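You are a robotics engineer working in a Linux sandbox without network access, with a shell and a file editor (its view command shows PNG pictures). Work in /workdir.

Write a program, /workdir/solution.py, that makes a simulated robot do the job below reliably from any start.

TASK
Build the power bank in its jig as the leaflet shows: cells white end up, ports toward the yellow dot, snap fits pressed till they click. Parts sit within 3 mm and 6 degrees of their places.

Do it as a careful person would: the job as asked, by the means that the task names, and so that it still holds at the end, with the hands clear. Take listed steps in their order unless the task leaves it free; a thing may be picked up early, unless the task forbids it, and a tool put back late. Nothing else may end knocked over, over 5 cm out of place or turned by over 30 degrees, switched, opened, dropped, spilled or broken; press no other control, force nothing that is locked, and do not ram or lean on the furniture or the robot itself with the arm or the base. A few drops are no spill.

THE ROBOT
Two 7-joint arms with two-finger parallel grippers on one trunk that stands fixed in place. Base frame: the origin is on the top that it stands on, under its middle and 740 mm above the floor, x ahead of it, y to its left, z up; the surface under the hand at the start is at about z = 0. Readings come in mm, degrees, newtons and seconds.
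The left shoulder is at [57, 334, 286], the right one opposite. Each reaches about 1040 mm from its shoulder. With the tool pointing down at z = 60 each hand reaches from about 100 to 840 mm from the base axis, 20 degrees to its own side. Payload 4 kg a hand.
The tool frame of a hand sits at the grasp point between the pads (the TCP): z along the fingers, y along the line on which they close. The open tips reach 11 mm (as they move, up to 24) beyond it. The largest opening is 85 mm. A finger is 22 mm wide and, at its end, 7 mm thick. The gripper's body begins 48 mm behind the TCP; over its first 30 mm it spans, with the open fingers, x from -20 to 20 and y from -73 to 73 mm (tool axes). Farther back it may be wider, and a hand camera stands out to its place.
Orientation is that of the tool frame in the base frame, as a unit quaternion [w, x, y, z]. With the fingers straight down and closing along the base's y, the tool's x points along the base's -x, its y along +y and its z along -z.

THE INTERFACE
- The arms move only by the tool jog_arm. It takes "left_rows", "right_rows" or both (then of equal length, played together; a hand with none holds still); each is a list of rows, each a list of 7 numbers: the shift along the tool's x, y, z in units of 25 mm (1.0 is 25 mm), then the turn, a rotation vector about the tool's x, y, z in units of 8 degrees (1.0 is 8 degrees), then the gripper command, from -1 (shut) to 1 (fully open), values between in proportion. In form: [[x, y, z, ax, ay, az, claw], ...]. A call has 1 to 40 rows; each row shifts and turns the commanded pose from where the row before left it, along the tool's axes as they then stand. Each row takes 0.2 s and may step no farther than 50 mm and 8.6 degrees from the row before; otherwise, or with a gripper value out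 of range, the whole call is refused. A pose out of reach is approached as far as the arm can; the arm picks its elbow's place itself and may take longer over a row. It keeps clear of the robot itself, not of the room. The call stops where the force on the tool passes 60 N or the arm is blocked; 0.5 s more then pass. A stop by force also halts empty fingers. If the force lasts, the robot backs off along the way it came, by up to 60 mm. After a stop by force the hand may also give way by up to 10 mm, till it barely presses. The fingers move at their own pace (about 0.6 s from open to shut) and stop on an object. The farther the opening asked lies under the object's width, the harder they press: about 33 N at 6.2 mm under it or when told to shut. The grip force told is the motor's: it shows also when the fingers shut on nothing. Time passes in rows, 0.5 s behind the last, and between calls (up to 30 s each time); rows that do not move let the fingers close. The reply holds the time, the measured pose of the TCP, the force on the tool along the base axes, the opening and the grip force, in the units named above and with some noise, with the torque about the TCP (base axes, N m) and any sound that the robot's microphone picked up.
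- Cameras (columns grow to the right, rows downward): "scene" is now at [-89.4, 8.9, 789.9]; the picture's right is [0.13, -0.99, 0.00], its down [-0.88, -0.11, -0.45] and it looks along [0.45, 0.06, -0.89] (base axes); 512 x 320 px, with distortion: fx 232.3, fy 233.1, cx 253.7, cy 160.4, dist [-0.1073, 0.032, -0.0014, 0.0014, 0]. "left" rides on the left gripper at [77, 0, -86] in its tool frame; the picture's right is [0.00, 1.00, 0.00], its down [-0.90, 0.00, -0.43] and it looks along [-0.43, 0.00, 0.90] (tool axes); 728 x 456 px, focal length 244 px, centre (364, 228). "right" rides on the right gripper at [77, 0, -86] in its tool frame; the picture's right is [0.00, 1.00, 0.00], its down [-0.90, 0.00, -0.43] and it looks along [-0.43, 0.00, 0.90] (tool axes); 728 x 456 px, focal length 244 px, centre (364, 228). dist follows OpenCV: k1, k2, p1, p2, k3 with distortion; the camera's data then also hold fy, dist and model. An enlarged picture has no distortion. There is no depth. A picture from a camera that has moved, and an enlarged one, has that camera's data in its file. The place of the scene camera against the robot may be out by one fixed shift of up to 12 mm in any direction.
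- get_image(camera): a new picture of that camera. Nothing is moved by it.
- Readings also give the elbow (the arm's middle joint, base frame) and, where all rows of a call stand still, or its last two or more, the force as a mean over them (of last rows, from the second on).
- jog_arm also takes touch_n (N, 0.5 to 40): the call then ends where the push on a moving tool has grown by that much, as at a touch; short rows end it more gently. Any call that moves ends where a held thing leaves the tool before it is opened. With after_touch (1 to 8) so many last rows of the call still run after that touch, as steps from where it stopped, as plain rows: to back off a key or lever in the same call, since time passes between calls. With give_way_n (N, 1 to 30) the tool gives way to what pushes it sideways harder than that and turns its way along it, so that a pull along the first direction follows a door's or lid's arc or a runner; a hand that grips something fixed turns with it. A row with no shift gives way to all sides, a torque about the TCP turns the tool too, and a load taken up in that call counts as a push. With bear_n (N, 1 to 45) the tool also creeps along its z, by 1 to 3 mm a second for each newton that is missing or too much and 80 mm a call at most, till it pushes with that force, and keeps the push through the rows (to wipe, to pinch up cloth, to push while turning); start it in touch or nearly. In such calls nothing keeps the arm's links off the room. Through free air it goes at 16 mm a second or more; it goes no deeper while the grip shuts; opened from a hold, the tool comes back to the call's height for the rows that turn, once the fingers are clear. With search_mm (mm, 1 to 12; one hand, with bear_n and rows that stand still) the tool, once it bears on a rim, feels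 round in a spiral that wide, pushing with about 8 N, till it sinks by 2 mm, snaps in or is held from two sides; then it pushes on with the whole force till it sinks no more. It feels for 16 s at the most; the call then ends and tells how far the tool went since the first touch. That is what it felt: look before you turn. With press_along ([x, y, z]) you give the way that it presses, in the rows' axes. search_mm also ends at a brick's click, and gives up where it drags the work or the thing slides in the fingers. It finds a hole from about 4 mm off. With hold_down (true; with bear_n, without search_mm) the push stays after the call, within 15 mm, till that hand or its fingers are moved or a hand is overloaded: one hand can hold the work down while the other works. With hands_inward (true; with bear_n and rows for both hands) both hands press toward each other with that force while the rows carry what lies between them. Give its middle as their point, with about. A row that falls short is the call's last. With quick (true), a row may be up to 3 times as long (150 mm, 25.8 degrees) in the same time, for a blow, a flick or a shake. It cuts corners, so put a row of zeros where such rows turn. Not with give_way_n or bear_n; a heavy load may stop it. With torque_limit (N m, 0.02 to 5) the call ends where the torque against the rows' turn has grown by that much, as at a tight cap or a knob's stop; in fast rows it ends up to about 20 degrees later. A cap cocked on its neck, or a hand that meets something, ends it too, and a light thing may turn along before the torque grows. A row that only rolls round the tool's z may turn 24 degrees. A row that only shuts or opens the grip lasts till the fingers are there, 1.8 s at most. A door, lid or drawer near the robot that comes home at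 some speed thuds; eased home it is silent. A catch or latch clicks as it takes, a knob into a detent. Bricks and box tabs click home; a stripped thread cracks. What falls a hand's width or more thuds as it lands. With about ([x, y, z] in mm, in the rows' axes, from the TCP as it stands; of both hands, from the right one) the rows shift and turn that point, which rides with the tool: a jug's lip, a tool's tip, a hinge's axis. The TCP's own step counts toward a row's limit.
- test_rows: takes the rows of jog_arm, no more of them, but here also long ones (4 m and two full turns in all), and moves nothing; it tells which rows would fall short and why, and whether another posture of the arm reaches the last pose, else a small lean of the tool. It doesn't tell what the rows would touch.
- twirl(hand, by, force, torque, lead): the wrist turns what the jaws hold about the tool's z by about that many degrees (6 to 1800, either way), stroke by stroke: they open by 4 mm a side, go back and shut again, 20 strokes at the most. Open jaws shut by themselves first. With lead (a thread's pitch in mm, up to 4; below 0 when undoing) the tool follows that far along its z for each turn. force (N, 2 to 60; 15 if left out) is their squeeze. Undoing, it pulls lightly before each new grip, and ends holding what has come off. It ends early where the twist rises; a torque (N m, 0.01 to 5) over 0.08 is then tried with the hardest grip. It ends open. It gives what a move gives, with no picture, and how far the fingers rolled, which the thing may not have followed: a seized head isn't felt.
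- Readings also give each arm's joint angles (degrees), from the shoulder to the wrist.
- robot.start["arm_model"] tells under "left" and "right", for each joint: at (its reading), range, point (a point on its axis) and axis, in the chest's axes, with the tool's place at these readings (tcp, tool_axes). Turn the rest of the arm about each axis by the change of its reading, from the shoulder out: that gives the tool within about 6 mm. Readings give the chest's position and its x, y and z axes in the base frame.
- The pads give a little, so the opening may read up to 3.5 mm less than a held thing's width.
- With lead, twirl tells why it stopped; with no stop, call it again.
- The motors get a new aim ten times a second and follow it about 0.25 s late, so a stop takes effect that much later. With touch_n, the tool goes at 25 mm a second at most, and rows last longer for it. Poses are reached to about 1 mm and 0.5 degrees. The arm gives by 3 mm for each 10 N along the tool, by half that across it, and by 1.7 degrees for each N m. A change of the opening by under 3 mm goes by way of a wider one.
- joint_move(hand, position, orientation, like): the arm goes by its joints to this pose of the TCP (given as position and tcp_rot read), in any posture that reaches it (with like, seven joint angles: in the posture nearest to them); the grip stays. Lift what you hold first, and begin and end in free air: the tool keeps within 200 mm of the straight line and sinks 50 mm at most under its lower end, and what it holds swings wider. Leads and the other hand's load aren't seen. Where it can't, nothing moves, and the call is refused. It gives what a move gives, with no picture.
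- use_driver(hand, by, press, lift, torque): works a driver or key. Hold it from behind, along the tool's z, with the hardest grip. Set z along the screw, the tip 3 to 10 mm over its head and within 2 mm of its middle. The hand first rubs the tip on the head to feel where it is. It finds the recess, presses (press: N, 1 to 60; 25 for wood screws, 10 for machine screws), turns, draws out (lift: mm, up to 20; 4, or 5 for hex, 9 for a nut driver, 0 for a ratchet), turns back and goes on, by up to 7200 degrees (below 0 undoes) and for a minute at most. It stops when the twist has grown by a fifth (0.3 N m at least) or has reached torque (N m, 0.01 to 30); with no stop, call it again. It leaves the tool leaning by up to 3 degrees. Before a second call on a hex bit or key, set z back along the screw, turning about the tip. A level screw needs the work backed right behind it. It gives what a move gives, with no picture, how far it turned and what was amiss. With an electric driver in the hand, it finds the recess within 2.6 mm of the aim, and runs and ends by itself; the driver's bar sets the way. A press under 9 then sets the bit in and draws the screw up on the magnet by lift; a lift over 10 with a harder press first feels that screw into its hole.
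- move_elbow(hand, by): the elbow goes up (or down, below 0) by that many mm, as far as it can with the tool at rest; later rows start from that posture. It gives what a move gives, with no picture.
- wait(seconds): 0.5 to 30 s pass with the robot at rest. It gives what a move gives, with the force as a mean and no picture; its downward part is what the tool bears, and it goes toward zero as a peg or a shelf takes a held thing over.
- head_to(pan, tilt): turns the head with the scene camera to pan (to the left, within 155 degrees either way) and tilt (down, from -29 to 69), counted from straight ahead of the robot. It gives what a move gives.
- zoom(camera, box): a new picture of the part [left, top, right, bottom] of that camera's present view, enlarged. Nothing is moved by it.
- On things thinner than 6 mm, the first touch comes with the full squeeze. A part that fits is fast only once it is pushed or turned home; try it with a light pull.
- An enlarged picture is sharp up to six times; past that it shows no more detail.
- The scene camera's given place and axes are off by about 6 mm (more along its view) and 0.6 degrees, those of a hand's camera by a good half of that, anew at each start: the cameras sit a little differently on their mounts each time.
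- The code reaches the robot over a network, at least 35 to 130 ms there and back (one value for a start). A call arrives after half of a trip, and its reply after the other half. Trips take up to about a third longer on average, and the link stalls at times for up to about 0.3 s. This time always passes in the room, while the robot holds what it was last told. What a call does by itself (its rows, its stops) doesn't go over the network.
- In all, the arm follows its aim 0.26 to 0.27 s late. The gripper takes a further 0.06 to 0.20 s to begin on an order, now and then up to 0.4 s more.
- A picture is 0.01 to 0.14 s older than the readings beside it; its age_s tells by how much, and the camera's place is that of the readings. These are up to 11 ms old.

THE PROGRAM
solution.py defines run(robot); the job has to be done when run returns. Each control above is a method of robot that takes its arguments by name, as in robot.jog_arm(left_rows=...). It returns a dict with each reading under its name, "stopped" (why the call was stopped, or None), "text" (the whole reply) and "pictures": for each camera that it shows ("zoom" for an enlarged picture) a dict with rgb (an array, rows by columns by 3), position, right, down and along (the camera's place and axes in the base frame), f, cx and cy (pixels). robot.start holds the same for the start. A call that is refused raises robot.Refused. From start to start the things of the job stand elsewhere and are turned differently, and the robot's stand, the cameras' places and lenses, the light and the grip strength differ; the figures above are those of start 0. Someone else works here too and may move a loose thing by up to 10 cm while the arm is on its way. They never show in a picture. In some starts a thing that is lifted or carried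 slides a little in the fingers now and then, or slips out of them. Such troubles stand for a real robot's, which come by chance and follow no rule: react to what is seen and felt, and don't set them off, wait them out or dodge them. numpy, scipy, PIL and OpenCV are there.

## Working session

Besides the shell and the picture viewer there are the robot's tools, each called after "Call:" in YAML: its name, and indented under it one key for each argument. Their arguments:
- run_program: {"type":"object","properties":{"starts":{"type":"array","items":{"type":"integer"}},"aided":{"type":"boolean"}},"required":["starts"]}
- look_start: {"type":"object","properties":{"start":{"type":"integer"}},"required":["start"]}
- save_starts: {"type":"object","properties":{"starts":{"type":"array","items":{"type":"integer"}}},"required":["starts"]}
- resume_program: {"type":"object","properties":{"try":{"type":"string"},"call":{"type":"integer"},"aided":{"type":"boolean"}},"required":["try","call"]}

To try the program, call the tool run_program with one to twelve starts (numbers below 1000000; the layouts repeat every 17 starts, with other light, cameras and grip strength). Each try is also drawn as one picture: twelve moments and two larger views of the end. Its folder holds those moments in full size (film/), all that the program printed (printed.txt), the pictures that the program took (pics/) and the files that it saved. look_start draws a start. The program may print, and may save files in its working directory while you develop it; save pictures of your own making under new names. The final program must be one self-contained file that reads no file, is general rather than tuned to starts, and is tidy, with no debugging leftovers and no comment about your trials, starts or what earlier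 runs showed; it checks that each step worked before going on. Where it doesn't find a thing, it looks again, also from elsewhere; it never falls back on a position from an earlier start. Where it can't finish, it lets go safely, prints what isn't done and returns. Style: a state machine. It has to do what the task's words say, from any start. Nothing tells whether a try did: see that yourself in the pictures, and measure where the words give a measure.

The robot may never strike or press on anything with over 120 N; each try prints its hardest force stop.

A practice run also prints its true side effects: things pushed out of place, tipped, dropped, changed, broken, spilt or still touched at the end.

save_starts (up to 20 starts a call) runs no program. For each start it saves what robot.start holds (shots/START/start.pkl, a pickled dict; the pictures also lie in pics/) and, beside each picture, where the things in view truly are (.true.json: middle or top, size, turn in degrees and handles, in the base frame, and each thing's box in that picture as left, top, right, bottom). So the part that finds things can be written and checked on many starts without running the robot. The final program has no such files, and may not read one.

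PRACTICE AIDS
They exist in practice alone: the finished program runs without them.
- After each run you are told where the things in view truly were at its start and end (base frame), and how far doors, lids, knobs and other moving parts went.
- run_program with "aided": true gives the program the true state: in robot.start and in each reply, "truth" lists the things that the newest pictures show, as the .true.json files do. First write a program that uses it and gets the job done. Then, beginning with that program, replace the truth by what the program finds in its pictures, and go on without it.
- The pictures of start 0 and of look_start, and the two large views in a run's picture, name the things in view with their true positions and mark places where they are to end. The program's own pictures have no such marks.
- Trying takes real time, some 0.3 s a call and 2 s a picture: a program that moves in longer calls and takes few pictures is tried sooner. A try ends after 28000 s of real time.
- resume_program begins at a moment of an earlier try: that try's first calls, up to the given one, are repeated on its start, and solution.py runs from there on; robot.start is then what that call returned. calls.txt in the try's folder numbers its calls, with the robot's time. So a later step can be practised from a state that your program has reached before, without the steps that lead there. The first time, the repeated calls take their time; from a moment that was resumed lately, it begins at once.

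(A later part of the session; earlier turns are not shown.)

```bash
cd /workdir; cat src/h_plan.py
```

```text
# ------------------------------------------------------------------ planning grasps and ways

TRAVEL_HEIGHT = 104.0      # an empty hand travels above the tallest loose part
LONGEST_SLIDE = 22.0       # room is left for a load to slide so far in the fingers
TURNING_LEAN = 50.0        # the lean at which a fallen part is taken, to be stood up by a quarter turn


@dataclass(eq=False)
class Grasp:
    thing: Thing
    tool: np.ndarray           # where the tool is when the fingers shut
    width: float
    stance: np.ndarray         # how the thing is to lie if it is put down again
    cost: float
    plain: bool = False        # whether it holds the thing as it must be held to be built in
    rough: bool = False        # whether the thing may turn or shift as the fingers shut
    arm: Arm = None
    opening: float = 0.0
    detours: int = 0           # how often the thing must be put down before it can be built in

    @property
    def held(self):
        return inv(self.tool) @ self.thing.pose

    @property
    def hover(self):
        """The pose from which the thing is examined and the fingers go in."""
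        tips = apply(self.tool, [0, 0, finger_reach(self.width)])
        return self.tool @ shift(z=-40 - max(self.thing.top - tips[2], 5))


def leaning_tool(base, lean, width):
    """The tool leaning over base's x axis, the lowest corner of its tips (upright: their middle) at the origin."""
    return base @ turn("y", 180 + lean) @ shift(11 * np.sign(lean), 0, -finger_reach(width))


def quarter_turns(T):
    """By how many quarter turns a pose is off upright."""
    return round(np.degrees(np.arccos(np.clip(T[2, 2], -1, 1))) / 90)


def grasp_frames(thing):
    """Yields frames for the finger tips, with y the line of closing, and whether that line is askew to the thing."""
    kind = thing.kind
    lying = quarter_turns(thing.pose) == 1 and not kind.long
    boxy = bool(kind.symmetry or lying)
    for yaw in (0, 180) if kind.long else np.arange(0, 360, 30 if boxy else 22.5):
        if thing.upright:
            frame = thing.pose @ flat(kind.grip[0], 0, kind.grip[1], yaw)
        else:
            tips = max(thing.level + (1.2 if thing.level > 1 else 0.7), thing.top - 34)
            frame = flat(*thing.middle[:2], tips, heading(thing.pose[:3, 2 if lying else 0]) + yaw)
        yield frame, boxy and yaw % 90 > 0


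def turning_grasp(thing, frame, width):
    """The grasp by which a thing can be put down with the frame's x axis pointing up."""
    corners = apply(inv(frame), thing.corners)
    touched = corners[abs(corners[:, 1]) > width / 2 - 0.3]
    sin, cos = np.sin(np.radians(TURNING_LEAN)), np.cos(np.radians(TURNING_LEAN))
    shallow, deep = ((touched[:, 0] + (touched[:, 2] * cos - depth) / sin).max() for depth in (4.5, 24))
    clear_of_mat = corners[:, 0].min() + 22 * cos + 0.7
    tool = leaning_tool(frame @ shift(max(min(shallow, clear_of_mat), deep)), TURNING_LEAN, width)
    return Grasp(thing, tool, width, pose(axes=(turn("y", -90) @ inv(frame) @ thing.pose)[:3, :3]), 0.0)


def possible_grasps(thing):
    """All ways to hold a thing, whichever arm does it and whatever stands around it."""
    kind = thing.kind
    stance = pose(axes=thing.pose[:3, :3]) if quarter_turns(thing.pose) else UPRIGHT
    rolled = kind.long and stance is not UPRIGHT      # it is held by one end, to leave the other to the other hand
    offsets = ((-30, 30, -48, 48) if rolled else (0,) if kind is BOARD
               else (0, -30, 30, -48, 48) if kind.long else (0, -7, 7))
    for frame, askew in grasp_frames(thing):
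        width = kind.grip[2] if kind.long and thing.upright else np.ptp(apply(inv(frame), thing.corners)[:, 1])
        if width > 70 or askew and not kind.small:
            continue
        plain = thing.upright and not askew and abs(width - kind.grip[2]) < 1
        low = frame @ shift(z=1.5 - kind.grip[1]) if thing.upright and kind.small else frame
        for offset, higher in product(offsets, (0, 14) if thing.top - frame[2, 3] > 30 else (0,)):
            effort = 30 * abs(offset) / (max(offsets) or 1) + 2 * higher + 60 * askew
            yield Grasp(thing, leaning_tool(frame @ shift(offset, 0, higher), 0, width), width, stance, effort,
                        plain, askew or rolled)
            for lean in (15, -15, 30, -30, 45):
                corner = offset + 4 * np.sign(lean)
                depth = thing.top - low[2, 3] - higher - corner * np.tan(np.radians(lean))
                if corner * lean > 0 and (kind.long or depth > 3.4) or kind.long and not rolled:
                    yield Grasp(thing, leaning_tool(low @ shift(corner, 0, higher), lean, width), width, stance,
                                effort + 20 + abs(lean), plain, askew or rolled)
        if not thing.upright and not kind.long and not askew:
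            grasp = turning_grasp(thing, frame, width)
            if quarter_turns(grasp.stance) < quarter_turns(thing.pose):
                yield grasp


def room_for(tool, boxes, obstacles):
    """How far boxes that ride with the tool stay from the obstacles."""
    return distance_to_boxes(apply(inv(tool), obstacles), boxes)


def off_the_mat(tool, opening):
    """Whether the hand behind the fingers stays well over the mat."""
    return apply(tool, box_corners(hand_boxes(opening)[10:]))[:, 2].min() > 10


def nearby(points, place, reach):
    return points[np.linalg.norm(points[:, :2] - place[:2], axis=1) < reach]


class Planner:
    def __init__(self, bench, arms):
        self.bench, self.arms = bench, arms

    def station(self, arm):
        """Where an arm waits while the other works: as far out to its side as the walls let it."""
        for angle in np.radians(np.arange(50, -30, -5)):
            place = arm.shoulder[:2] + 400 * np.array([np.cos(angle), arm.sign * np.sin(angle)])
            if not len(nearby(self.bench.walls, place, 130)):
                break
        return tool_down(*place, 340, 90 * arm.sign)

    def hidden_share(self, thing, tool):
        """The share of a thing that the camera does not see from a pose of the tool."""
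        return thing.hidden_share(apply(tool, CAMERA_MOUNT[:3, 3]), self.bench.others(thing))

    def seat_for(self, arm, kind, held, width):
        """The pose in its place that this arm best gives a held part, or None."""
        built = np.concatenate([thing.surface for thing in [self.bench.jig] + self.bench.built])
        found = []
        for seat in self.bench.seats(kind, held):
            tool = seat @ inv(held)
            if (arm.reaches(tool) and arm.reaches(shift(z=kind.entry + 20) @ tool)
                    and room_for(shift(z=2.5) @ tool, hand_boxes(width), built) > 1.5):
                found.append((arm.strain(tool), seat))
        return min(found, key=itemgetter(0), default=(0, None))[1]

    # Grasps

    def grasps(self, things, favour=lambda grasp: 0.0, others=None):
        """Yields the grasps of these things that are in reach and clear of the others, the best first."""
        queue, order = [], count()
        for thing in things:
            for grasp, arm in product(possible_grasps(thing), self.arms):
                if arm.reaches(grasp.tool) and arm.reaches(shift(z=TRAVEL_HEIGHT) @ grasp.tool):
                    grasp = replace(grasp, arm=arm, detours=0 if grasp.plain else 1 + quarter_turns(grasp.stance))
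                    grasp.cost += arm.strain(grasp.tool) + 60 * (1 - thing.score) + 200 * grasp.detours - favour(grasp)
                    heappush(queue, (grasp.cost, next(order), grasp))
        obstacles = {thing: nearby(self.bench.obstacles(thing, others), thing.middle, 420) for thing in things}
        while queue:
            _, _, grasp = heappop(queue)
            if grasp.opening:
                yield grasp
            elif self._check(grasp, obstacles[grasp.thing]):
                heappush(queue, (grasp.cost, next(order), grasp))

    def _check(self, grasp, obstacles):
        """Whether a grasp is clear.  Sets its opening, and adds to its cost if it is tight, blind or a detour.

        A thing that seems to leave no room for the fingers is still worth a closer look.
        """
        thing, arm, rooms = grasp.thing, grasp.arm, []
        for opening in (grasp.width + 12, grasp.width + 6):
            boxes = np.r_[hand_boxes(opening), [(-11, 11, -opening / 2, opening / 2, -48, finger_reach(opening))]]
            room = room_for(grasp.tool, boxes, obstacles)
            rooms.append((min(room, 7) - 2.5 * (opening < grasp.width + 10), room, opening))
        merit, room, grasp.opening = max(rooms)
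        hand = hand_boxes(grasp.opening)
        if (room < 1 and thing.examined or room_for(grasp.hover, hand, obstacles) < 6
                or not off_the_mat(grasp.tool, grasp.opening) or room_for(grasp.tool, hand, thing.surface) < 2):
            return False
        grasp.cost += 12 * (7 - merit) + 1000 * (room < 1) + 150 * self.hidden_share(thing, grasp.hover)
        if grasp.plain:
            seat = self.seat_for(arm, thing.kind, grasp.held, grasp.width)
            grasp.detours = int(seat is None)
            grasp.cost += 200 if seat is None else 0.5 * arm.strain(seat @ inv(grasp.held))
        return True

    def lookout(self, grasp):
        """A clear pose beside a grasp's hover from which to see its thing first, or None."""
        hand, obstacles = hand_boxes(grasp.opening), self.bench.obstacles()
        tools = [grasp.hover @ shift(x, y, -50) for x, y in ((0, 45), (0, -45), (35, 0), (-35, 0), (0, 0))]
        tools.sort(key=lambda tool: round(3 * self.hidden_share(grasp.thing, tool)))
        return next((tool for tool in tools if grasp.arm.reaches(tool)
                     and all(room_for(blend(tool, grasp.hover, t), hand, obstacles) > 6 for t in (0, 0.5))), None)

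    def hemmed_in(self):
        """The parts near the jig that could not be taken straight to their places once the stack is tall."""
        bench = self.bench
        for thing in bench.likely_parts():
            if thing.kind in LATE_PARTS and thing.distance_to(bench.finished) < 80:
                now, later = (next(self.grasps([thing], others=bench.others() + extra), None)
                              for extra in ([], [bench.finished]))
                if now and now.cost < 1000 and (later is None or later.cost > max(now.cost + 5, 200)):
                    yield thing

    def crowding(self, thing):
        """The loose parts that stand in the way of what would else be the best grasp of a thing."""
        fixed = [other for other in self.bench.others() if other in self.bench.built or other.kind not in LEAFLET_STEPS]
        grasp = next(self.grasps([thing], others=fixed), None)
        return self.bench.loose_parts(grasp.tool, hand_boxes(grasp.opening), thing) if grasp else []

    # Putting down and handing over

    def resting_places(self, grasp, held):
        """Yields poses on the free mat for a held thing, first the handiest from which it takes fewer detours."""
        arm, kind = grasp.arm, grasp.thing.kind
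        obstacles, rest = self.bench.obstacles(), resting(kind, grasp.stance)
        radius = np.linalg.norm(apply(rest, kind.corners)[:, :2], axis=1).max()
        spots = np.array([spot for spot in np.mgrid[190:640:25, -700:700:25].reshape(2, -1).T if self.bench.holds(spot)])
        free = np.minimum(cKDTree(obstacles[obstacles[:, 2] < 130, :2]).query(spots)[0],
                          cKDTree(self.bench.finished.surface[:, :2]).query(spots)[0] - 65) - radius
        options = []
        for spot, room in zip(spots[free > 18], free[free > 18]):
            away = np.linalg.norm(spot - grasp.thing.middle[:2])
            for yaw in range(0, 360, 30) if away > 40 else ():
                T = flat(*spot, 0, yaw) @ rest
                tool = T @ inv(held)
                if arm.reaches(tool) and arm.reaches(shift(z=TRAVEL_HEIGHT + 20) @ tool):
                    options.append((arm.strain(tool) + arm.strain(tool_down(*spot, 0, 90 * arm.sign))
                                    + 0.1 * away - 0.6 * min(room, 50), T, tool))
        clear = (T for _, T, tool in sorted(options, key=itemgetter(0))
                 if room_for(tool, hand_boxes(grasp.width + 12), obstacles) > 12)
        no_gain = []
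        for T in islice(clear, 60):
            best = next(self.grasps([Thing(kind, T, examined=True)]), None)
            if best and best.detours < max(grasp.detours, 1):
                yield T
            else:
                no_gain.append(T)
        yield from no_gain

    def meetings(self, giver, taker, kind, held):
        """Poses in the air at which the other hand can take a rolled-over part the right way up, with its grasps."""
        free_end = -30 * np.sign(inv(held)[0, 3])
        options = []
        for yaw, x, spin in product((0, 180), (330, 400, 470), range(0, 360, 30)):
            taken = inv(leaning_tool(flat(free_end, 0, -1.5, yaw), 0, kind.size[1]))
            across = (held[2, :3] - taken[2, :3]) * (0, 1, 1)
            facing = pose(axes=Rotation.align_vectors([0, -giver.sign, 0], across)[0].as_matrix())
            T = shift(x, 0, 290) @ turn("y", spin) @ facing @ shift(*-kind.middle)
            tools = (giver, T @ inv(held)), (taker, T @ inv(taken)), (taker, T @ inv(taken) @ shift(z=-70))
            if all(arm.reaches(tool) and tool[2, 2] < 0.1 and abs(tool[2, 1]) < 0.8 for arm, tool in tools):
                options.append((sum(arm.strain(tool) for arm, tool in tools), T, taken))
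        return [option[1:] for option in sorted(options, key=itemgetter(0))]

    # Ways

    def route(self, arm, goal, load=None, then=()):
        """Poses up, across and down to goal that keep the hand and its load clear, or None.

        A load is carried low, so that it has not far to fall.
        """
        boxes = hand_boxes(max(arm.opening, arm.width))
        if room_for(goal, boxes, self.bench.obstacles()) < 3:
            return None
        points = box_points(boxes if load is None else np.r_[boxes, bounding_box(load)])
        skylines, ways = [self.bench.skyline(margin) for margin in (16, 4)], []
        for bulge in (0, 60, 130):
            poses = [arm.aim] + arm.course(arm.aim, goal, bulge)
            heights = np.array([T[2, 3] for T in poses])
            world = np.array([apply(T, points) for T in poses])
            floor = [[TRAVEL_HEIGHT if load is None else self.bench.headroom(T[:3, 3])] for T in poses]
            wide, narrow = ((np.maximum(skyline(world), floor) - world[..., 2]).max(1) for skyline in skylines)
            tight = wide > narrow + 130
            lifts = np.where(tight, narrow, wide)
            lifts[0] *= lifts[0] < 250      # close by a wall, the hand may still leave
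            kept = slice(None) if load is None else [0, -1]
            lifts[kept] = np.maximum(lifts[kept], 0)
            profile = ndimage.maximum_filter1d(heights + lifts, 3 if load is None else 5, mode="nearest")
            if profile.max() < max(heights.max(), 300) + 30:
                ways.append((profile.max() + 0.4 * bulge + 20 * tight.sum(),
                             [shift(z=z - T[2, 3]) @ T for T, z in zip(poses, profile)] + [goal]))
        return next((poses for _, poses in sorted(ways, key=itemgetter(0)) if arm.can_follow([*poses, *then])), None)
```

```bash
cd /workdir; cat src/i_build.py
```

```text
# ------------------------------------------------------------------ the job

class State(Enum):
    """Each state is run by the Builder's method of that name, which returns the next state."""
    SURVEY = "survey"
    CHOOSE = "choose"
    SEARCH = "search"
    EXAMINE = "examine"
    TAKE = "take"
    CARRY = "carry"
    DETOUR = "detour"
    HAND_OVER = "hand_over"
    INSERT = "insert"
    PRESS = "press"
    INSPECT = "inspect"
    ADVANCE = "advance"
    WITHDRAW = "withdraw"
    DONE = "done"


class Builder:
    STATES_PER_STEP = 100

    def __init__(self, robot):
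        self.start, self.sounds = robot.start, []
        readings = dict(robot.start)
        self.arms = [Arm(robot, side, readings, self.sounds) for side in ("left", "right")]
        self.steps = [kind for kind in LEAFLET_STEPS for _ in kind.places]
        self.bench = self.planner = None
        self.arm = None            # the arm that works
        self.grasp = None
        self.held = None           # the pose in the tool's frame of what the arm holds
        self.seat = None           # the pose in its place that it is carried to
        self.lookouts = []         # the places from which a missing part is yet to be looked for
        self.visited = []          # the poses from which things have been examined in this step
        self.budget = self.STATES_PER_STEP
        self.jams = 0
        self.doubts = []

    @property
    def kind(self):
        return self.steps[0]

    def run(self):
        state = State.SURVEY
        while state is not State.DONE:
            self.budget -= 1
            if self.budget < 0 and state is not State.ADVANCE:
                state = State.WITHDRAW
            try:
                state = getattr(self, state.value)()
            except Trouble as trouble:
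                print(f"{state.name}: {trouble}")
                state = self.recover(state)
        for doubt in self.doubts:
            print(doubt)
        left = ", ".join(kind.name for kind in self.steps)
        print(f"Not built in: {left}." if left else "The power bank is built.")

    # Getting about

    def route(self, arm, goal, then=()):
        """A way for an arm that leaves room for what it holds to slide."""
        load = None
        if arm is self.arm and self.held is not None:
            kind = self.grasp.thing.kind
            load = apply(self.held, kind.corners)
            load = np.r_[load, load + (0, 0, min(bite(kind, self.held), LONGEST_SLIDE))]
        return self.planner.route(arm, goal, load, then)

    def travel(self, arm, goal, poses=None):
        poses = poses or self.route(arm, goal)
        if poses is None:
            raise Trouble(f"the {arm.side} arm has no clear way")
        arm.follow(poses)
        arm.settle(goal, 2.5)
        arm.raise_elbow()

    def fly(self, arm, goal):
        """A move high over everything, for as long as the bench is not known."""
        self.travel(arm, goal, arm.course(arm.aim, goal))

    def work_with(self, arm):
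        """Sends the other arm to its station."""
        for other in self.arms:
            station = self.planner.station(other)
            if other is not arm and gap(other.aim, station)[0] > 20:
                self.arm = other
                self.travel(other, station)
        self.arm = arm

    def still_holds(self):
        return self.arm.width > max(self.grasp.width - 4.5, 2.5)

    def check_hold(self):
        if not self.still_holds():
            raise Trouble(f"the {self.grasp.thing.kind.name} left the fingers")

    def has_clicked(self):
        """Whether the step's part has been heard to snap in, and nothing to come apart."""
        return self.sounds.count("snap") > self.sounds.count("pop")

    # Finding the jig and the parts

    def survey(self):
        jig = self.locate_jig()
        x, y = jig.pose[:2, 3]
        overviews, jig_views = [], {}

        def overlook(arm, aside):
            self.fly(arm, tool_down(440, y + aside * arm.sign, 364, 90 * arm.sign))
            overviews.append((arm, arm.look(box=np.add([154, 0, 574, 263], [54 * arm.sign, 0] * 2))))
            return arm.aim

        waiting = {arm: overlook(arm, 437) for arm in self.arms}
        for arm, view in overviews:
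            arm.mat_hue = view.ground_hue()
        for arm in self.arms:
            overlook(arm, 137)
            jig_views[arm] = []
            for ahead, aside, height, yaw in ((30, 70, 240, 90), (0, 0, 140, 180), (0, -50, 140, 90), (0, 0, 140, 0)):
                self.fly(arm, tool_down(x + ahead, y + aside * arm.sign, height, yaw * arm.sign))
                jig_views[arm].append(arm.look(jig.corners, 14))
            self.fly(arm, waiting[arm])
        jig.pose, errors, used, residue = calibrate(jig_views, jig.pose)
        if used < 3 or residue > 0.8:
            raise Trouble("the views of the jig do not agree")
        for arm, view in overviews:
            arm.mount_error = errors[arm]
            view.remount(arm.mount_error)
        self.bench = Bench(jig, [view for _, view in overviews])
        self.planner = Planner(self.bench, self.arms)
        return State.CHOOSE

    def locate_jig(self):
        unmoved = [arm for arm in self.arms if np.array_equal(arm.reading("position"), self.start[f"{arm.side}_position"])]
        found = [jig for arm in unmoved for jig in [find_jig(arm.view_of(self.start["pictures"][arm.side]))] if jig]
        for yaw, arm in product((90, 180, 20), self.arms):
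            if not found:
                back = arm.aim
                self.fly(arm, tool_down(420, 110 * arm.sign, 370, yaw * arm.sign))
                found = [jig for jig in [find_jig(arm.look(box=[64, 0, 664, 376]))] if jig]
                self.fly(arm, back if found else tool_down(450, 300 * arm.sign, 370, 90 * arm.sign))
        if not found:
            raise Trouble("the jig is not in sight")
        return max(found, key=attrgetter("score"))

    def choose(self):
        """Picks the next thing to take and goes to look at it."""
        if not self.steps:
            return State.WITHDRAW
        for grasp in (grasp for things in self.next_things() for grasp in islice(self.grasps_of(things), 25)):
            lookout = self.planner.lookout(grasp)
            if lookout is not None:
                self.work_with(grasp.arm)
                self.arm.opening = grasp.opening
                poses = self.route(self.arm, lookout, [grasp.hover, grasp.tool, shift(z=90) @ grasp.tool])
                if poses:
                    self.grasp = grasp
                    self.travel(self.arm, lookout, poses)
                    return State.EXAMINE
        return State.SEARCH

    def next_things(self):
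        """Yields groups of things of which one is to be taken: first what is in the way, then the step's parts."""
        bench = self.bench
        urgent = bench.in_the_way(self.kind)
        if len(bench.built) < 2:
            urgent += self.planner.hemmed_in()
        for things in [[thing] for thing in urgent] + [bench.parts(self.kind)]:
            yield from ([other] for thing in things for other in bench.lying_on(thing))
            yield things
            yield from ([other] for thing in things for other in self.planner.crowding(thing))

    def grasps_of(self, things):
        """The grasps of these things; one at hand is favoured, one that has come to nothing before is not."""
        def favour(grasp):
            gaps = [gap(T, grasp.hover) for T in [grasp.arm.aim] + self.visited]
            at_hand, *tried = [distance < 15 and angle < 10 for distance, angle in gaps]
            return 25 * (grasp.arm is self.arm) + 40 * at_hand - 70 * sum(tried)

        own = all(thing.kind is self.kind for thing in things)
        for grasp in self.planner.grasps(things, favour):
            grasp.detours = max(grasp.detours, not own)
            yield grasp

    def search(self):
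        """Looks for missing parts from one more place."""
        if not self.lookouts:
            self.bench.rejected.clear()
            self.plan_search()
        point, height, yaw = self.lookouts.pop(0)
        options = []
        for arm, turned, back in product(self.arms, range(0, 360, 30), (-70, -10, 50, 120, 200)):
            tool = tool_down(*point[:2], height, turned) @ shift(back)
            if arm.reaches(tool) and tool[0, 3] > 150:
                cost = arm.strain(tool) + 0.3 * abs(back + 70) + 0.2 * abs(wrap(turned - yaw * arm.sign))
                options.append((cost - 20 * (arm is self.arm), arm, tool))
        for _, arm, tool in sorted(options, key=itemgetter(0))[:12]:
            self.work_with(arm)
            poses = self.route(arm, tool)
            if poses:
                self.travel(arm, tool, poses)
                self.bench.update(arm.look([(*point[:2], 0)], 0.55 * height))
                break
        return State.CHOOSE

    def plan_search(self, *first):
        """Lists points to look at, each with the height and the heading to look from: these, the jig, all the bench."""
        plate = self.bench.plate
        beside_jig = [apply(plate, (0, y, 0)) for y in (45, -45)]
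        all_over = [np.array([x, plate[1, 3] + y]) for y in (-130, 130, -390, 390) for x in (190, 460)]
        self.lookouts = ([(point, 200, 90) for point in (*first, *beside_jig)] + [(point, 310, 180) for point in first]
                         + [(point, 290, yaw) for yaw in (20, 180) for point in all_over])

    # Taking a part

    def examine(self):
        """Looks at the chosen thing from two places, and plans its grasp anew."""
        arm, bench, sought = self.arm, self.bench, self.grasp.thing
        views = [arm.look(sought.corners, 55)]
        bench.update(views[0])
        thing = next((thing for thing in bench.parts(sought.kind) if thing is sought or thing.overlaps(sought)), None)
        if thing is not None:
            arm.settle(self.grasp.hover, 2.5)
            views.append(arm.look(thing.corners, 25))
            bench.loose.remove(thing)
            thing = measure(thing, views, bench.others(), thing.kind in bench.fallen)
        if thing is None or thing.score < 0.45:
            print(f"The {sought.kind.name} is not where it was seen.")
            bench.reject(sought)
            self.visited.append(self.grasp.hover)
            arm.rise(90, 45)
            bench.update(arm.look([sought.middle], 150))
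            return State.CHOOSE
        if thing.kind is self.kind and bench.is_seated(thing) and self.jams < 2:
            return State.INSPECT
        self.take_note(thing, views)
        self.grasp = next(self.grasps_of([thing]), None)
        self.visited.append(arm.aim)
        if self.grasp is None or self.grasp.arm is not arm or bench.lying_on(thing):
            return State.CHOOSE
        distance, angle = gap(arm.aim, self.grasp.hover)
        return State.TAKE if distance < 25 and angle < 25 else State.CHOOSE

    def take_note(self, thing, views):
        """Puts a measured thing among the loose ones, and measures its close neighbours too."""
        bench = self.bench
        thing.score = max(thing.score, 0.8)
        bench.loose = [other for other in bench.loose if other.kind is not thing.kind or not other.overlaps(thing)]
        bench.loose.append(thing)
        for other in bench.loose:
            if not other.examined and other.kind in LEAFLET_STEPS and other.distance_to(thing) < 22:
                closer = measure(other, views, bench.others(other))
                other.pose = closer.pose if closer.score > 0.55 else other.pose

    def take(self):
        arm, grasp = self.arm, self.grasp
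        thing = grasp.thing
        arm.opening = grasp.opening
        arm.follow([grasp.hover], 25)
        arm.settle(grasp.hover @ shift(z=33))
        if arm.feel(grasp.tool, 5, 3) and gap(arm.now, grasp.tool)[0] > 2:
            raise Trouble(f"the fingers met something at the {thing.kind.name}")
        held = grasp.held
        held[[0, 2], 3] = (inv(arm.now) @ thing.pose)[[0, 2], 3]
        arm.set_fingers(0)
        if grasp.rough:
            grasp.width = np.clip(arm.width, 7, grasp.width)
        if not self.still_holds() or arm.width > grasp.width + 2:
            arm.set_fingers(grasp.opening)
            self.bench.reject(thing)
            self.plan_search(thing.middle)
            raise Trouble(f"the fingers did not shut on the {thing.kind.name}")
        self.held, self.seat, self.lookouts = held, None, []
        self.bench.loose.remove(thing)
        if not arm.lift(14):
            self.let_go()
            self.bench.loose.append(thing)
            raise Trouble(f"the {thing.kind.name} does not come free")
        return State.CARRY

    def carry(self):
        """Takes the held part over its place, and looks how it sits in the fingers."""
        arm, grasp = self.arm, self.grasp
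        kind = grasp.thing.kind
        self.check_hold()
        self.seat = None if grasp.detours else self.planner.seat_for(arm, kind, self.held, grasp.width)
        if self.seat is None:
            return State.HAND_OVER if kind.long and quarter_turns(grasp.stance) else State.DETOUR
        over = shift(z=kind.entry + np.clip(bite(kind, self.held), 12, LONGEST_SLIDE) + 3)
        if kind is CELL:
            over = shift(-42, 0, TRAVEL_HEIGHT + 14 - self.seat[2, 3])      # where the other cells do not hide it
        tool = over @ self.seat @ inv(self.held)
        poses = self.route(arm, tool, [self.seat @ inv(self.held)])
        if poses is None:
            return State.DETOUR
        self.travel(arm, tool, poses)
        if not self.look_in_hand():
            return State.DETOUR
        fits = self.planner.seat_for(arm, kind, self.held, grasp.width) is not None
        return State.INSERT if fits else State.DETOUR

    def look_in_hand(self):
        """Measures how the held part sits in the fingers.  Tells whether it looks as it should."""
        arm, kind = self.arm, self.grasp.thing.kind
        fit = measure_held(kind, self.held, arm.look(apply(arm.aim @ self.held, kind.corners), 14))
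        self.check_hold()
        if fit.support > 0.5:
            self.held = fit.pose
        return fit.support > 0.5 or self.jams > 3

    def detour(self):
        """Puts the held part down on the free mat, to take it anew."""
        arm, grasp = self.arm, self.grasp
        kind, self.seat = grasp.thing.kind, None
        grasp.detours, self.jams = max(grasp.detours, 1), self.jams + (not grasp.detours)
        depth = bite(kind, self.held)
        for place in islice(self.planner.resting_places(grasp, self.held), 12):
            tool = place @ inv(self.held)
            poses = self.route(arm, shift(z=min(depth, LONGEST_SLIDE) + 6) @ tool, [tool])
            if poses:
                break
        else:
            raise Trouble(f"there is no free spot for the {kind.name}")
        self.travel(arm, poses[-1], poses)
        arm.feel(shift(z=-5) @ tool, 2, 1.5)
        self.check_hold()
        self.let_go()
        self.bench.loose.append(Thing(kind, place, 0.8, examined=True))
        arm.follow([arm.aim @ shift(z=-20 - depth)], 10)
        return State.CHOOSE

    def hand_over(self):
        """Lets the other hand take a long part that has rolled over, so that it can be put down the right way up."""
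        giver, kind = self.arm, self.grasp.thing.kind
        taker = next(arm for arm in self.arms if arm is not giver)
        width = kind.size[1]
        taker.opening = width + 20
        self.travel(taker, self.planner.station(taker))
        for meeting, taken in self.planner.meetings(giver, taker, kind, self.held)[:8]:
            poses = self.route(giver, meeting @ inv(self.held))
            if poses:
                self.travel(giver, poses[-1], poses)
                self.look_in_hand()
                tool = giver.now @ self.held @ inv(taken)
                poses = self.route(taker, tool @ shift(z=-70), [tool])
                if poses:
                    break
        else:
            return State.DETOUR
        self.travel(taker, poses[-1], poses)
        taker.settle(tool @ shift(z=-30))
        met = taker.feel(tool, 5)
        taker.set_fingers(taker.opening if met else 0)
        if abs(taker.width - width) > 3.5:
            taker.set_fingers(width + 20)
            taker.follow([taker.aim @ shift(z=-70)], 20)
            raise Trouble(f"the {taker.side} hand did not get hold of the {kind.name}")
        self.let_go()
        self.arm, self.held = taker, taken
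        self.grasp = replace(self.grasp, arm=taker, width=width, stance=UPRIGHT)
        giver.follow([giver.aim @ shift(z=-80)], 20)
        self.travel(giver, self.planner.station(giver))
        return State.CARRY

    def let_go(self):
        self.arm.set_fingers(self.grasp.width + 9)
        self.held = None

    # Building it in

    def insert(self):
        """Lowers the part into its place; where it catches on a rim, the hand gives way and then feels round."""
        arm, kind = self.arm, self.kind
        tool = self.seat @ inv(self.held)
        entry = shift(z=kind.entry + 3) @ tool
        slid = max(self.held[2, 3] - self.grasp.held[2, 3], 0)

        def stops_short(by):
            return arm.now[2, 3] - tool[2, 3] > by and self.still_holds() and not self.has_clicked()

        arm.settle(shift(z=max(arm.aim[2, 3] - entry[2, 3], 0)) @ entry)
        if not arm.feel(entry, 4, 5):
            arm.settle(entry)
            if not arm.feel(shift(z=-4 - slid) @ tool, 3, 1.3):
                self.jams += 1
                raise Trouble(f"the {kind.name} does not meet its seat")
            if stops_short(1.8):
                arm.bear(7, 1.4 + (arm.now[2, 3] - tool[2, 3]) / 14)
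            if stops_short(2.4) and self.jams:
                arm.bear(8, search_mm=3)
        self.check_hold()
        if stops_short(2.4):
            self.jams += 1
            self.grasp.detours = int(self.jams % 3 == 0)
            raise Trouble(f"the {kind.name} stops {arm.now[2, 3] - tool[2, 3]:.1f} mm short of its seat")
        self.let_go()
        tips = apply(arm.aim, box_corners(hand_boxes(arm.opening)))[:, 2].min()
        arm.rise(self.seat[2, 3] + kind.size[2] + (7 if kind.press else 40) - tips, 20)
        return State.ADVANCE if kind.snaps and self.has_clicked() else State.PRESS if kind.press else State.INSPECT

    def press(self):
        """Presses the part home with the finger tips, harder and at other spots till it clicks, and feels its height."""
        arm, kind = self.arm, self.kind
        spots, height, opening, least = kind.press
        seat = self.bench.seat(kind)
        yaw = min((0, 180), key=lambda yaw: gap(arm.aim, seat @ tool_down(0, 0, 0, yaw))[1])
        arm.set_fingers(opening)
        for force, x in [(least, spots[0]), *product((least + 8, least + 16), spots)]:
            home = seat @ tool_down(x, 0, height + finger_reach(opening), yaw)
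            arm.settle(shift(z=6) @ home, 1.3)
            if not arm.feel(shift(z=-3) @ home, 2, 1.5):
                arm.rise(12)
                return State.INSPECT
            proud = arm.bear(force, lift=7) - home[2, 3]
            if self.has_clicked() and proud < 2.5 or not kind.snaps and proud < 1.2:
                return State.ADVANCE
        if proud < 1.2 and (self.jams > 2 or kind not in self.bench.fallen):
            self.doubts.append(f"The {kind.name} sits in its place, but no click was heard.")
            return State.ADVANCE
        return State.INSPECT

    def inspect(self):
        """Looks whether the step's part sits in its place.  If it lies otherwise, it is taken up again."""
        arm, bench, kind = self.arm, self.bench, self.kind
        seated = Thing(kind, bench.seat(kind))
        if kind is CELL and shows_seated(seated, arm.look(seated.corners, 10), bench.built):
            return State.ADVANCE
        arm.opening = kind.grip[2] + 14
        hover = min((seated.pose @ tool_down(0, 0, kind.size[2] + 70, yaw) for yaw in (0, 180)), key=arm.strain)
        views = []
        for tool in (hover @ shift(0, 45, -50), hover):
            self.travel(arm, tool)
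            views.append(arm.look(seated.corners, 30))
        thing = measure(seated, views, bench.others(), kind in bench.fallen)
        self.jams += 1
        if thing.score < 0.45:
            bench.fallen.add(kind)
            self.plan_search(seated.middle)
            return State.SEARCH
        if bench.is_seated(thing) and (self.jams < 3 or self.has_clicked()):
            self.travel(arm, hover @ shift(z=35))
            return State.PRESS if kind.press else State.ADVANCE
        self.take_note(thing, views)
        return State.CHOOSE

    def advance(self):
        self.bench.build_in(self.steps.pop(0))
        self.sounds.clear()
        self.budget, self.jams, self.lookouts, self.visited = self.STATES_PER_STEP, 0, [], []
        return State.CHOOSE

    # When things go wrong, and at the end

    def recover(self, state):
        """Backs the working arm off and tells where to take the job up again."""
        if state is State.WITHDRAW:
            return State.DONE
        if state is State.SURVEY:
            self.budget -= self.STATES_PER_STEP // 3
            return State.SURVEY
        arm, held = self.arm, self.held
        lost = held is not None and not self.still_holds()
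        try:
            height = self.kind.entry + 10 if state is State.INSERT else 20 if arm.now[2, 3] < 200 else 5
            if lost or not arm.lift(height) and held is not None:
                self.let_go()
                arm.rise(height + 20)
        except Trouble as trouble:
            print(trouble)
        if self.held is not None:
            return State.CARRY
        if held is None:
            return State.INSPECT if state in (State.INSERT, State.PRESS, State.INSPECT) else State.CHOOSE
        self.bench.fallen.add(self.grasp.thing.kind)
        place = apply(arm.now @ held, self.grasp.thing.kind.middle)
        self.plan_search(place)
        over_seat = self.seat is not None and np.linalg.norm(place[:2] - self.seat[:2, 3]) < 12
        return State.INSPECT if over_seat else State.SEARCH

    def withdraw(self):
        """Puts down what is still held and takes the hands clear of the work."""
        if self.held is not None and self.still_holds():
            self.detour()
        if self.bench is not None:
            self.work_with(None)
        return State.DONE


def run(robot):
    Builder(robot).run()
```

```bash
cd /workdir; for f in build.sh log.py drop.py plans.py lg.sh r.py dv.py ed.py; do echo "## $f"; cat dev/$f; done; ls runs | tail -20; nproc
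```

```text
## build.sh
#!/bin/bash
cd /workdir; cat src/[a-y]_*.py "$@" > solution.py; python3 -m py_compile solution.py
## log.py


# ---- development only
import pickle, time as _time, zlib, traceback
np.set_printoptions(precision=2, suppress=True, linewidth=200)
LOG = open('log.txt', 'w'); VIEWS = []; CUR = {}
def L(*a): print(*a, file=LOG, flush=True)
_print = print
def print(*a, **k):
    _print(*a, **k)
    if 'file' not in k: _print('   PRINT', *a, file=LOG, flush=True)
def _wrap(owner, name, after):
    old = owner[name] if isinstance(owner, dict) else getattr(owner, name)
    def new(*a, **k):
        t = _time.time(); r = old(*a, **k); after(r, _time.time() - t, *a, **k); return r
    if isinstance(owner, dict): owner[name] = new
    else: setattr(owner, name, new)
def _th(t): return '%s %s yaw %.1f tilt %.1f lvl %.1f s %.2f' % (t.kind.name, t.middle.round(1), heading(t.pose[:3, 0]), np.degrees(np.arccos(np.clip(t.pose[2, 2], -1, 1))), t.level, t.score)
def _call(r, dt, arm, control, **k):
    CUR['n'] = CUR.get('n', 0) + 1
    if r.get('truth'): CUR['truth'] = r['truth']
    if control == 'test_rows':
        if 'every row is in reach' not in r['text']: L('     #%d test_rows' % CUR['n'], arm.side, r['text'][:230].replace('\n', ' '))
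        return
    opts = {a: b for a, b in k.items() if a in ('touch_n', 'bear_n', 'give_way_n', 'search_mm')}
    if control in ('jog_arm', 'joint_move', 'move_elbow') or r.get('heard'):
        rows = k.get(arm.side + '_rows', [])
        L('     #%d %.1f %s %s n=%d' % (CUR['n'], r.get('time', 0), arm.side[0], control[:5], len(rows)), opts or '', arm.now[:3, 3], 'w %.1f' % arm.width, 'F', arm.reading('force'), ('HEARD ' + str(r['heard'])) if r.get('heard') else '', (r['stopped'] or '')[:200], ('E', arm.reading('elbow').round().tolist(), arm.reading('joint angles').round().tolist()) if len(rows) > 6 and not opts or control == 'move_elbow' else '')
    if r.get('time', 0) > CUR.get('cap', 1500): raise SystemError('dev time cap')
_wrap(Arm, 'call', _call)
def _view(r, dt, arm, picture):
    r.n = len(VIEWS)
    VIEWS.append(dict(side=arm.side, pic={**picture, 'rgb': cv2.imencode('.png', picture['rgb'])[1]}, tcp=arm.reading('position'), w=arm.width, err=arm.mount_error, hue=arm.mat_hue, state=CUR.get('state'), call=CUR.get('n'), truth=CUR.get('truth')))
    L('     view', r.n)
_wrap(Arm, 'view_of', _view)
CASES = []
def _dump(things): return [(t.kind.name, t.pose, t.score, t.examined) for t in things]
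def _true(r):
    tr = sorted([t for t in CUR.get('truth') or [] if r.kind.name.split()[-2 if r.kind.name[-3:] in ('cap', 'der') else -1] in t['name'] and r.kind.name.split()[-1] in t['name']], key=lambda t: np.linalg.norm(t['centre'] - r.middle))[:1]
    return ''.join('TRUE %s yaw %s tilt %s' % (t['centre'], t.get('yaw'), t.get('tilt')) for t in tr)
def _measure(r, dt, thing, views, others, fallen=False):
    CASES.append(('measure', [v.n for v in views], _dump([thing]), _dump(others), _dump([r]), fallen)); L('   measure case', len(CASES) - 1, _th(thing), '->', _th(r), '%.1fs' % dt, _true(r))
_wrap(globals(), 'measure', _measure)
def _held(r, dt, kind, held, view):
    tr = [t for t in CUR.get('truth') or [] if kind.name.split()[-1] in t['name'] and np.linalg.norm(t['centre'] - apply(view.tool @ r.pose, kind.middle)) < 19]
    for t in tr: L('   truly off', apply(inv(view.tool), t['centre']) - apply(r.pose, kind.middle), 'from grip', apply(inv(view.tool), t['centre']) - apply(held, kind.middle), 'tilt', t.get('tilt'))
    CASES.append(('held', [view.n], kind.name, held, r.pose)); D = inv(shift(z=16)) @ r.pose @ inv(held) @ shift(z=16)
    L('   held case', len(CASES) - 1, kind.name, 'moved', D[:3, 3], rotvec(D), 'support %.2f n %d %.1fs' % (r.support, r.count, dt))
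_wrap(globals(), 'measure_held', _held)
_wrap(globals(), 'calibrate', lambda r, dt, *a: L('   calibrate', r[0][:3, 3], heading(r[0][:3, 0]), list(r[1].values()), r[2:], '%.1fs' % dt))
def _update(r, dt, bench, view, *a):
    new = [t for t in bench.loose if t not in CUR.get('loose', [])]; gone = [t for t in CUR.get('loose', []) if t not in bench.loose]
    CUR['loose'] = list(bench.loose); CASES.append(('update', [view.n], _dump(bench.others()), len(bench.built), [k.name for k in bench.fallen]))
    L('   update %.1fs' % dt, a[1:] or '', ''.join('\n      + ' + _th(t) + (' ' + _true(t) if t.kind in bench.fallen else '') for t in new), ''.join('\n      - ' + _th(t) for t in gone))
_wrap(Bench, 'update', _update)
def _state(name):
    old = getattr(Builder, name)
    def new(self):
        CUR['state'] = name
        if self.bench: CUR['loose'] = list(self.bench.loose)
        L('%s %s t=%.0f real=%.0f cpu=%.0f' % (name.upper(), '%s@%d' % (self.kind.name, len(self.steps)) if self.steps else '', self.arms[0].readings['time'], _time.time() - CUR['t0'], _time.process_time()))
        r = old(self); g = self.grasp
        if name in ('choose', 'examine') and g and r in (State.EXAMINE, State.TAKE):
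            L('   grasp', g.arm.side, _th(g.thing), 'tool', g.tool[:3, 3], 'yaw %.0f lean %.0f open %.0f w %.1f detours %d cost %.0f' % (tool_yaw(g.tool), np.degrees(np.arcsin(g.tool[2, 0])), g.opening, g.width, g.detours, g.cost))
        if name == 'carry' and self.seat is not None: L('   goal', self.seat[:3, 3], 'tool z %.2f' % (self.seat @ inv(self.held))[2, 3])
        if name == 'press': L('   press home z %.2f' % (PLATE_TOP + self.kind.seat + self.kind.press[1] + finger_reach(self.kind.press[2])), self.sounds)
        return r
    setattr(Builder, name, new)
for _s in State:
    if _s is not State.DONE: _state(_s.value)
def run(robot):
    CUR['t0'] = _time.time(); CUR['truth'] = robot.start.get('truth')
    if 'prepare' in globals(): prepare(robot)
    try: Builder(robot).run()
    except SystemError: print('dev time cap')
    except Exception: L(traceback.format_exc()); raise
    finally: pickle.dump((VIEWS, CASES), open('data.pkl', 'wb'))
## drop.py

PLAN = {}
def prepare(robot):
    PLAN.update({k: list(v) for k, v in PLANS.get(tuple(robot.start['left_position']), {}).items()}); CUR['cap'] = PLAN.pop('cap', [1900])[0]
    if PLAN.pop('red40', None): RED_HOLDER.press = ((0,), 14, 0, 40)
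    L('PLAN', PLAN)
_travel = Builder.travel
def _drop_travel(self, arm, goal, poses=None):
    if CUR['state'] != 'carry' or self.held is None or not PLAN.get(self.grasp.thing.kind.name): return _travel(self, arm, goal, poses)
    kind = self.grasp.thing.kind; mode = PLAN[kind.name].pop(0)
    if mode is None: return _travel(self, arm, goal, poses)
    L('DEV DROP', kind.name, mode); wide = float(np.clip((self.grasp.width + 14) / 42.5 - 1, -1, 1))
    if isinstance(mode, float):
        rows = arm.rows(poses); k = int(mode * len(rows))
        arm.jog((rows[:k] + [r[:6] + [wide] for r in rows[k:k + 2]] + [[0] * 6 + [wide]] * 3)[:40])
    else:
        axis, deg, z = mode; self.seat = None
        for place in islice(self.planner.resting_places(replace(self.grasp, detours=2), self.held), 40):
            tool = place @ inv(self.held) @ turn(axis, deg); tool[:3, 3] = (*place[:2, 3], z)
            way = arm.reaches(tool) and off_the_mat(tool, 40) and self.route(arm, tool)
            if way: break
        else: return _travel(self, arm, goal, poses)
        _travel(self, arm, tool, way); arm.jog([[0] * 6 + [.5]] * 5)
    arm.lose_aim(); arm.opening = self.grasp.width + 14; arm.rise(25); arm.set_fingers(0)
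    raise Trouble('DEV drop')
Builder.travel = _drop_travel
## plans.py
import pickle,sys
def write(P):
    out={tuple(pickle.load(open(f'/workdir/shots/{s}/start.pkl','rb'))['left_position']):p for s,p in P.items()}
    open('/workdir/dev/plan.py','w').write('\nPLANS = '+repr(out)+'\n')
## lg.sh
#!/bin/bash
# lg.sh run from_pattern lines
awk -v p="$2" 'f||$0~p{f=1;print}' runs/$1/log.txt | grep -v "^     view\|update 0\.[0-9]s *$" | head -${3:-80} | sed 's/stopped in row \([0-9]*\) ([a-z]* hand): the force on the tool changed.*/TOUCH \1/; s/jog_a/j/; s/  */ /g; s/ real=.*//; s/ yaw 0.0 tilt 0.0//g; s/tilt 0.0 lvl 0.0 //g; s/touch_n/t/; s/, .give_way_n.: 1//' | cut -c1-${4:-160}
## r.py
from dv import *
K={k.name:k for k in LEAFLET_STEPS+FIXTURES+(JIG,LEAFLET,PILLAR)}
class Run:
    def __init__(s,name):
        f=glob.glob('/workdir/runs/*%s*/data.pkl'%name)[-1];s.V,s.C=pickle.load(open(f,'rb'))[:2]
        s.err={d['side']:d['err'] for d in s.V}
    def view(s,n):
        d=s.V[n];pic={**d['pic'],'rgb':cv2.imdecode(d['pic']['rgb'],1)}
        return View(pic,d['tcp'],d['w'],s.err[d['side']],d['hue'])
def things(l): return [Thing(K[n],T,sc,ex) for n,T,sc,ex in l]
class Fake:
    class Refused(Exception): pass
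    n=0
    def test_rows(s,**k): Fake.n+=1;return {'text':'every row is in reach'}
def builder(R,case,layout):
    th=things(R.C[case][2]);V=[R.view(n) for n,d in enumerate(R.V) if d['state']=='survey' and d['tcp'][2]>350 and d['call']]
    up=Bench.update;Bench.update=lambda *a:None;B=Bench(th[0],V);Bench.update=up
    rest=th[5:];B.built=[t for t in rest if t.score==1.0 and not t.examined];B.loose=[t for t in rest if t not in B.built]
    f=Fake();f.start=pickle.load(open(f'/workdir/shots/{layout}/start.pkl','rb'));b=Builder(f);b.bench=B;b.planner=Planner(B,b.arms);b.steps=b.steps[len(B.built):]
    for a in b.arms: a.aim=b.planner.station(a);a.present_twist=lambda a=a:a.twist_of(a.aim)
    return b
## dv.py
import sys,glob,pickle,os
sys.path.insert(0,'/workdir/dev')
exec(compile(''.join(open(f).read() for f in sorted(glob.glob('/workdir/src/[a-y]_*.py'))),'/workdir/all.py','exec'))
open('/workdir/all.py','w').write(''.join(open(f).read() for f in sorted(glob.glob('/workdir/src/[a-y]_*.py'))))
np.set_printoptions(precision=2,suppress=True,linewidth=170)
PAL=np.array([(110,150,110),(70,100,70),(255,255,255),(170,170,170),(0,0,0),(70,90,200),(160,0,220),(230,0,0),(0,200,200),(0,100,0),(255,255,0),(255,140,0),(140,90,40)],np.uint8)
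def grid(ims,c,fn='/tmp/m.png',sc=1):
    ims=[np.ascontiguousarray(i) for i in ims]
    h=max(i.shape[0] for i in ims);w=max(i.shape[1] for i in ims)
    ims=[cv2.copyMakeBorder(i,0,h-i.shape[0],0,w-i.shape[1],0) for i in ims]
    while len(ims)%c: ims.append(ims[0]*0)
    o=np.vstack([np.hstack(ims[i:i+c]) for i in range(0,len(ims),c)])[...,::-1]
    cv2.imwrite(fn,cv2.resize(o,None,fx=sc,fy=sc,interpolation=cv2.INTER_AREA) if sc!=1 else o)

def draw(im,kind,T,v,col=(255,0,0),cover=()):
    P,D=visible_edges(kind,T,v,cover)
    for u,w in v.project(apply(T,P)): cv2.circle(im,(int((u-.5)*8),int((w-.5)*8)),6,col,-1,cv2.LINE_AA,3)
    return im
def img(v,g=.75): return ((v.rgb/255)**g*255).astype(np.uint8).copy()
## ed.py
def sub(f,a,b,n=1):
    f='/workdir/src/'+f if '/' not in f else f
    s=open(f).read();assert s.count(a)>=1,(f,a);assert n is None or s.count(a)==n,(f,a,s.count(a));open(f,'w').write(s.replace(a,b))
016_start23
017_start23
018_start34
018_start43
019_start0
019_start35
019_start36
019_start37
019_start38
019_start39
019_start40
019_start41
021_start42
021_start44
021_start45
021_start46
021_start47
021_start48
021_start49
021_start50
2
```

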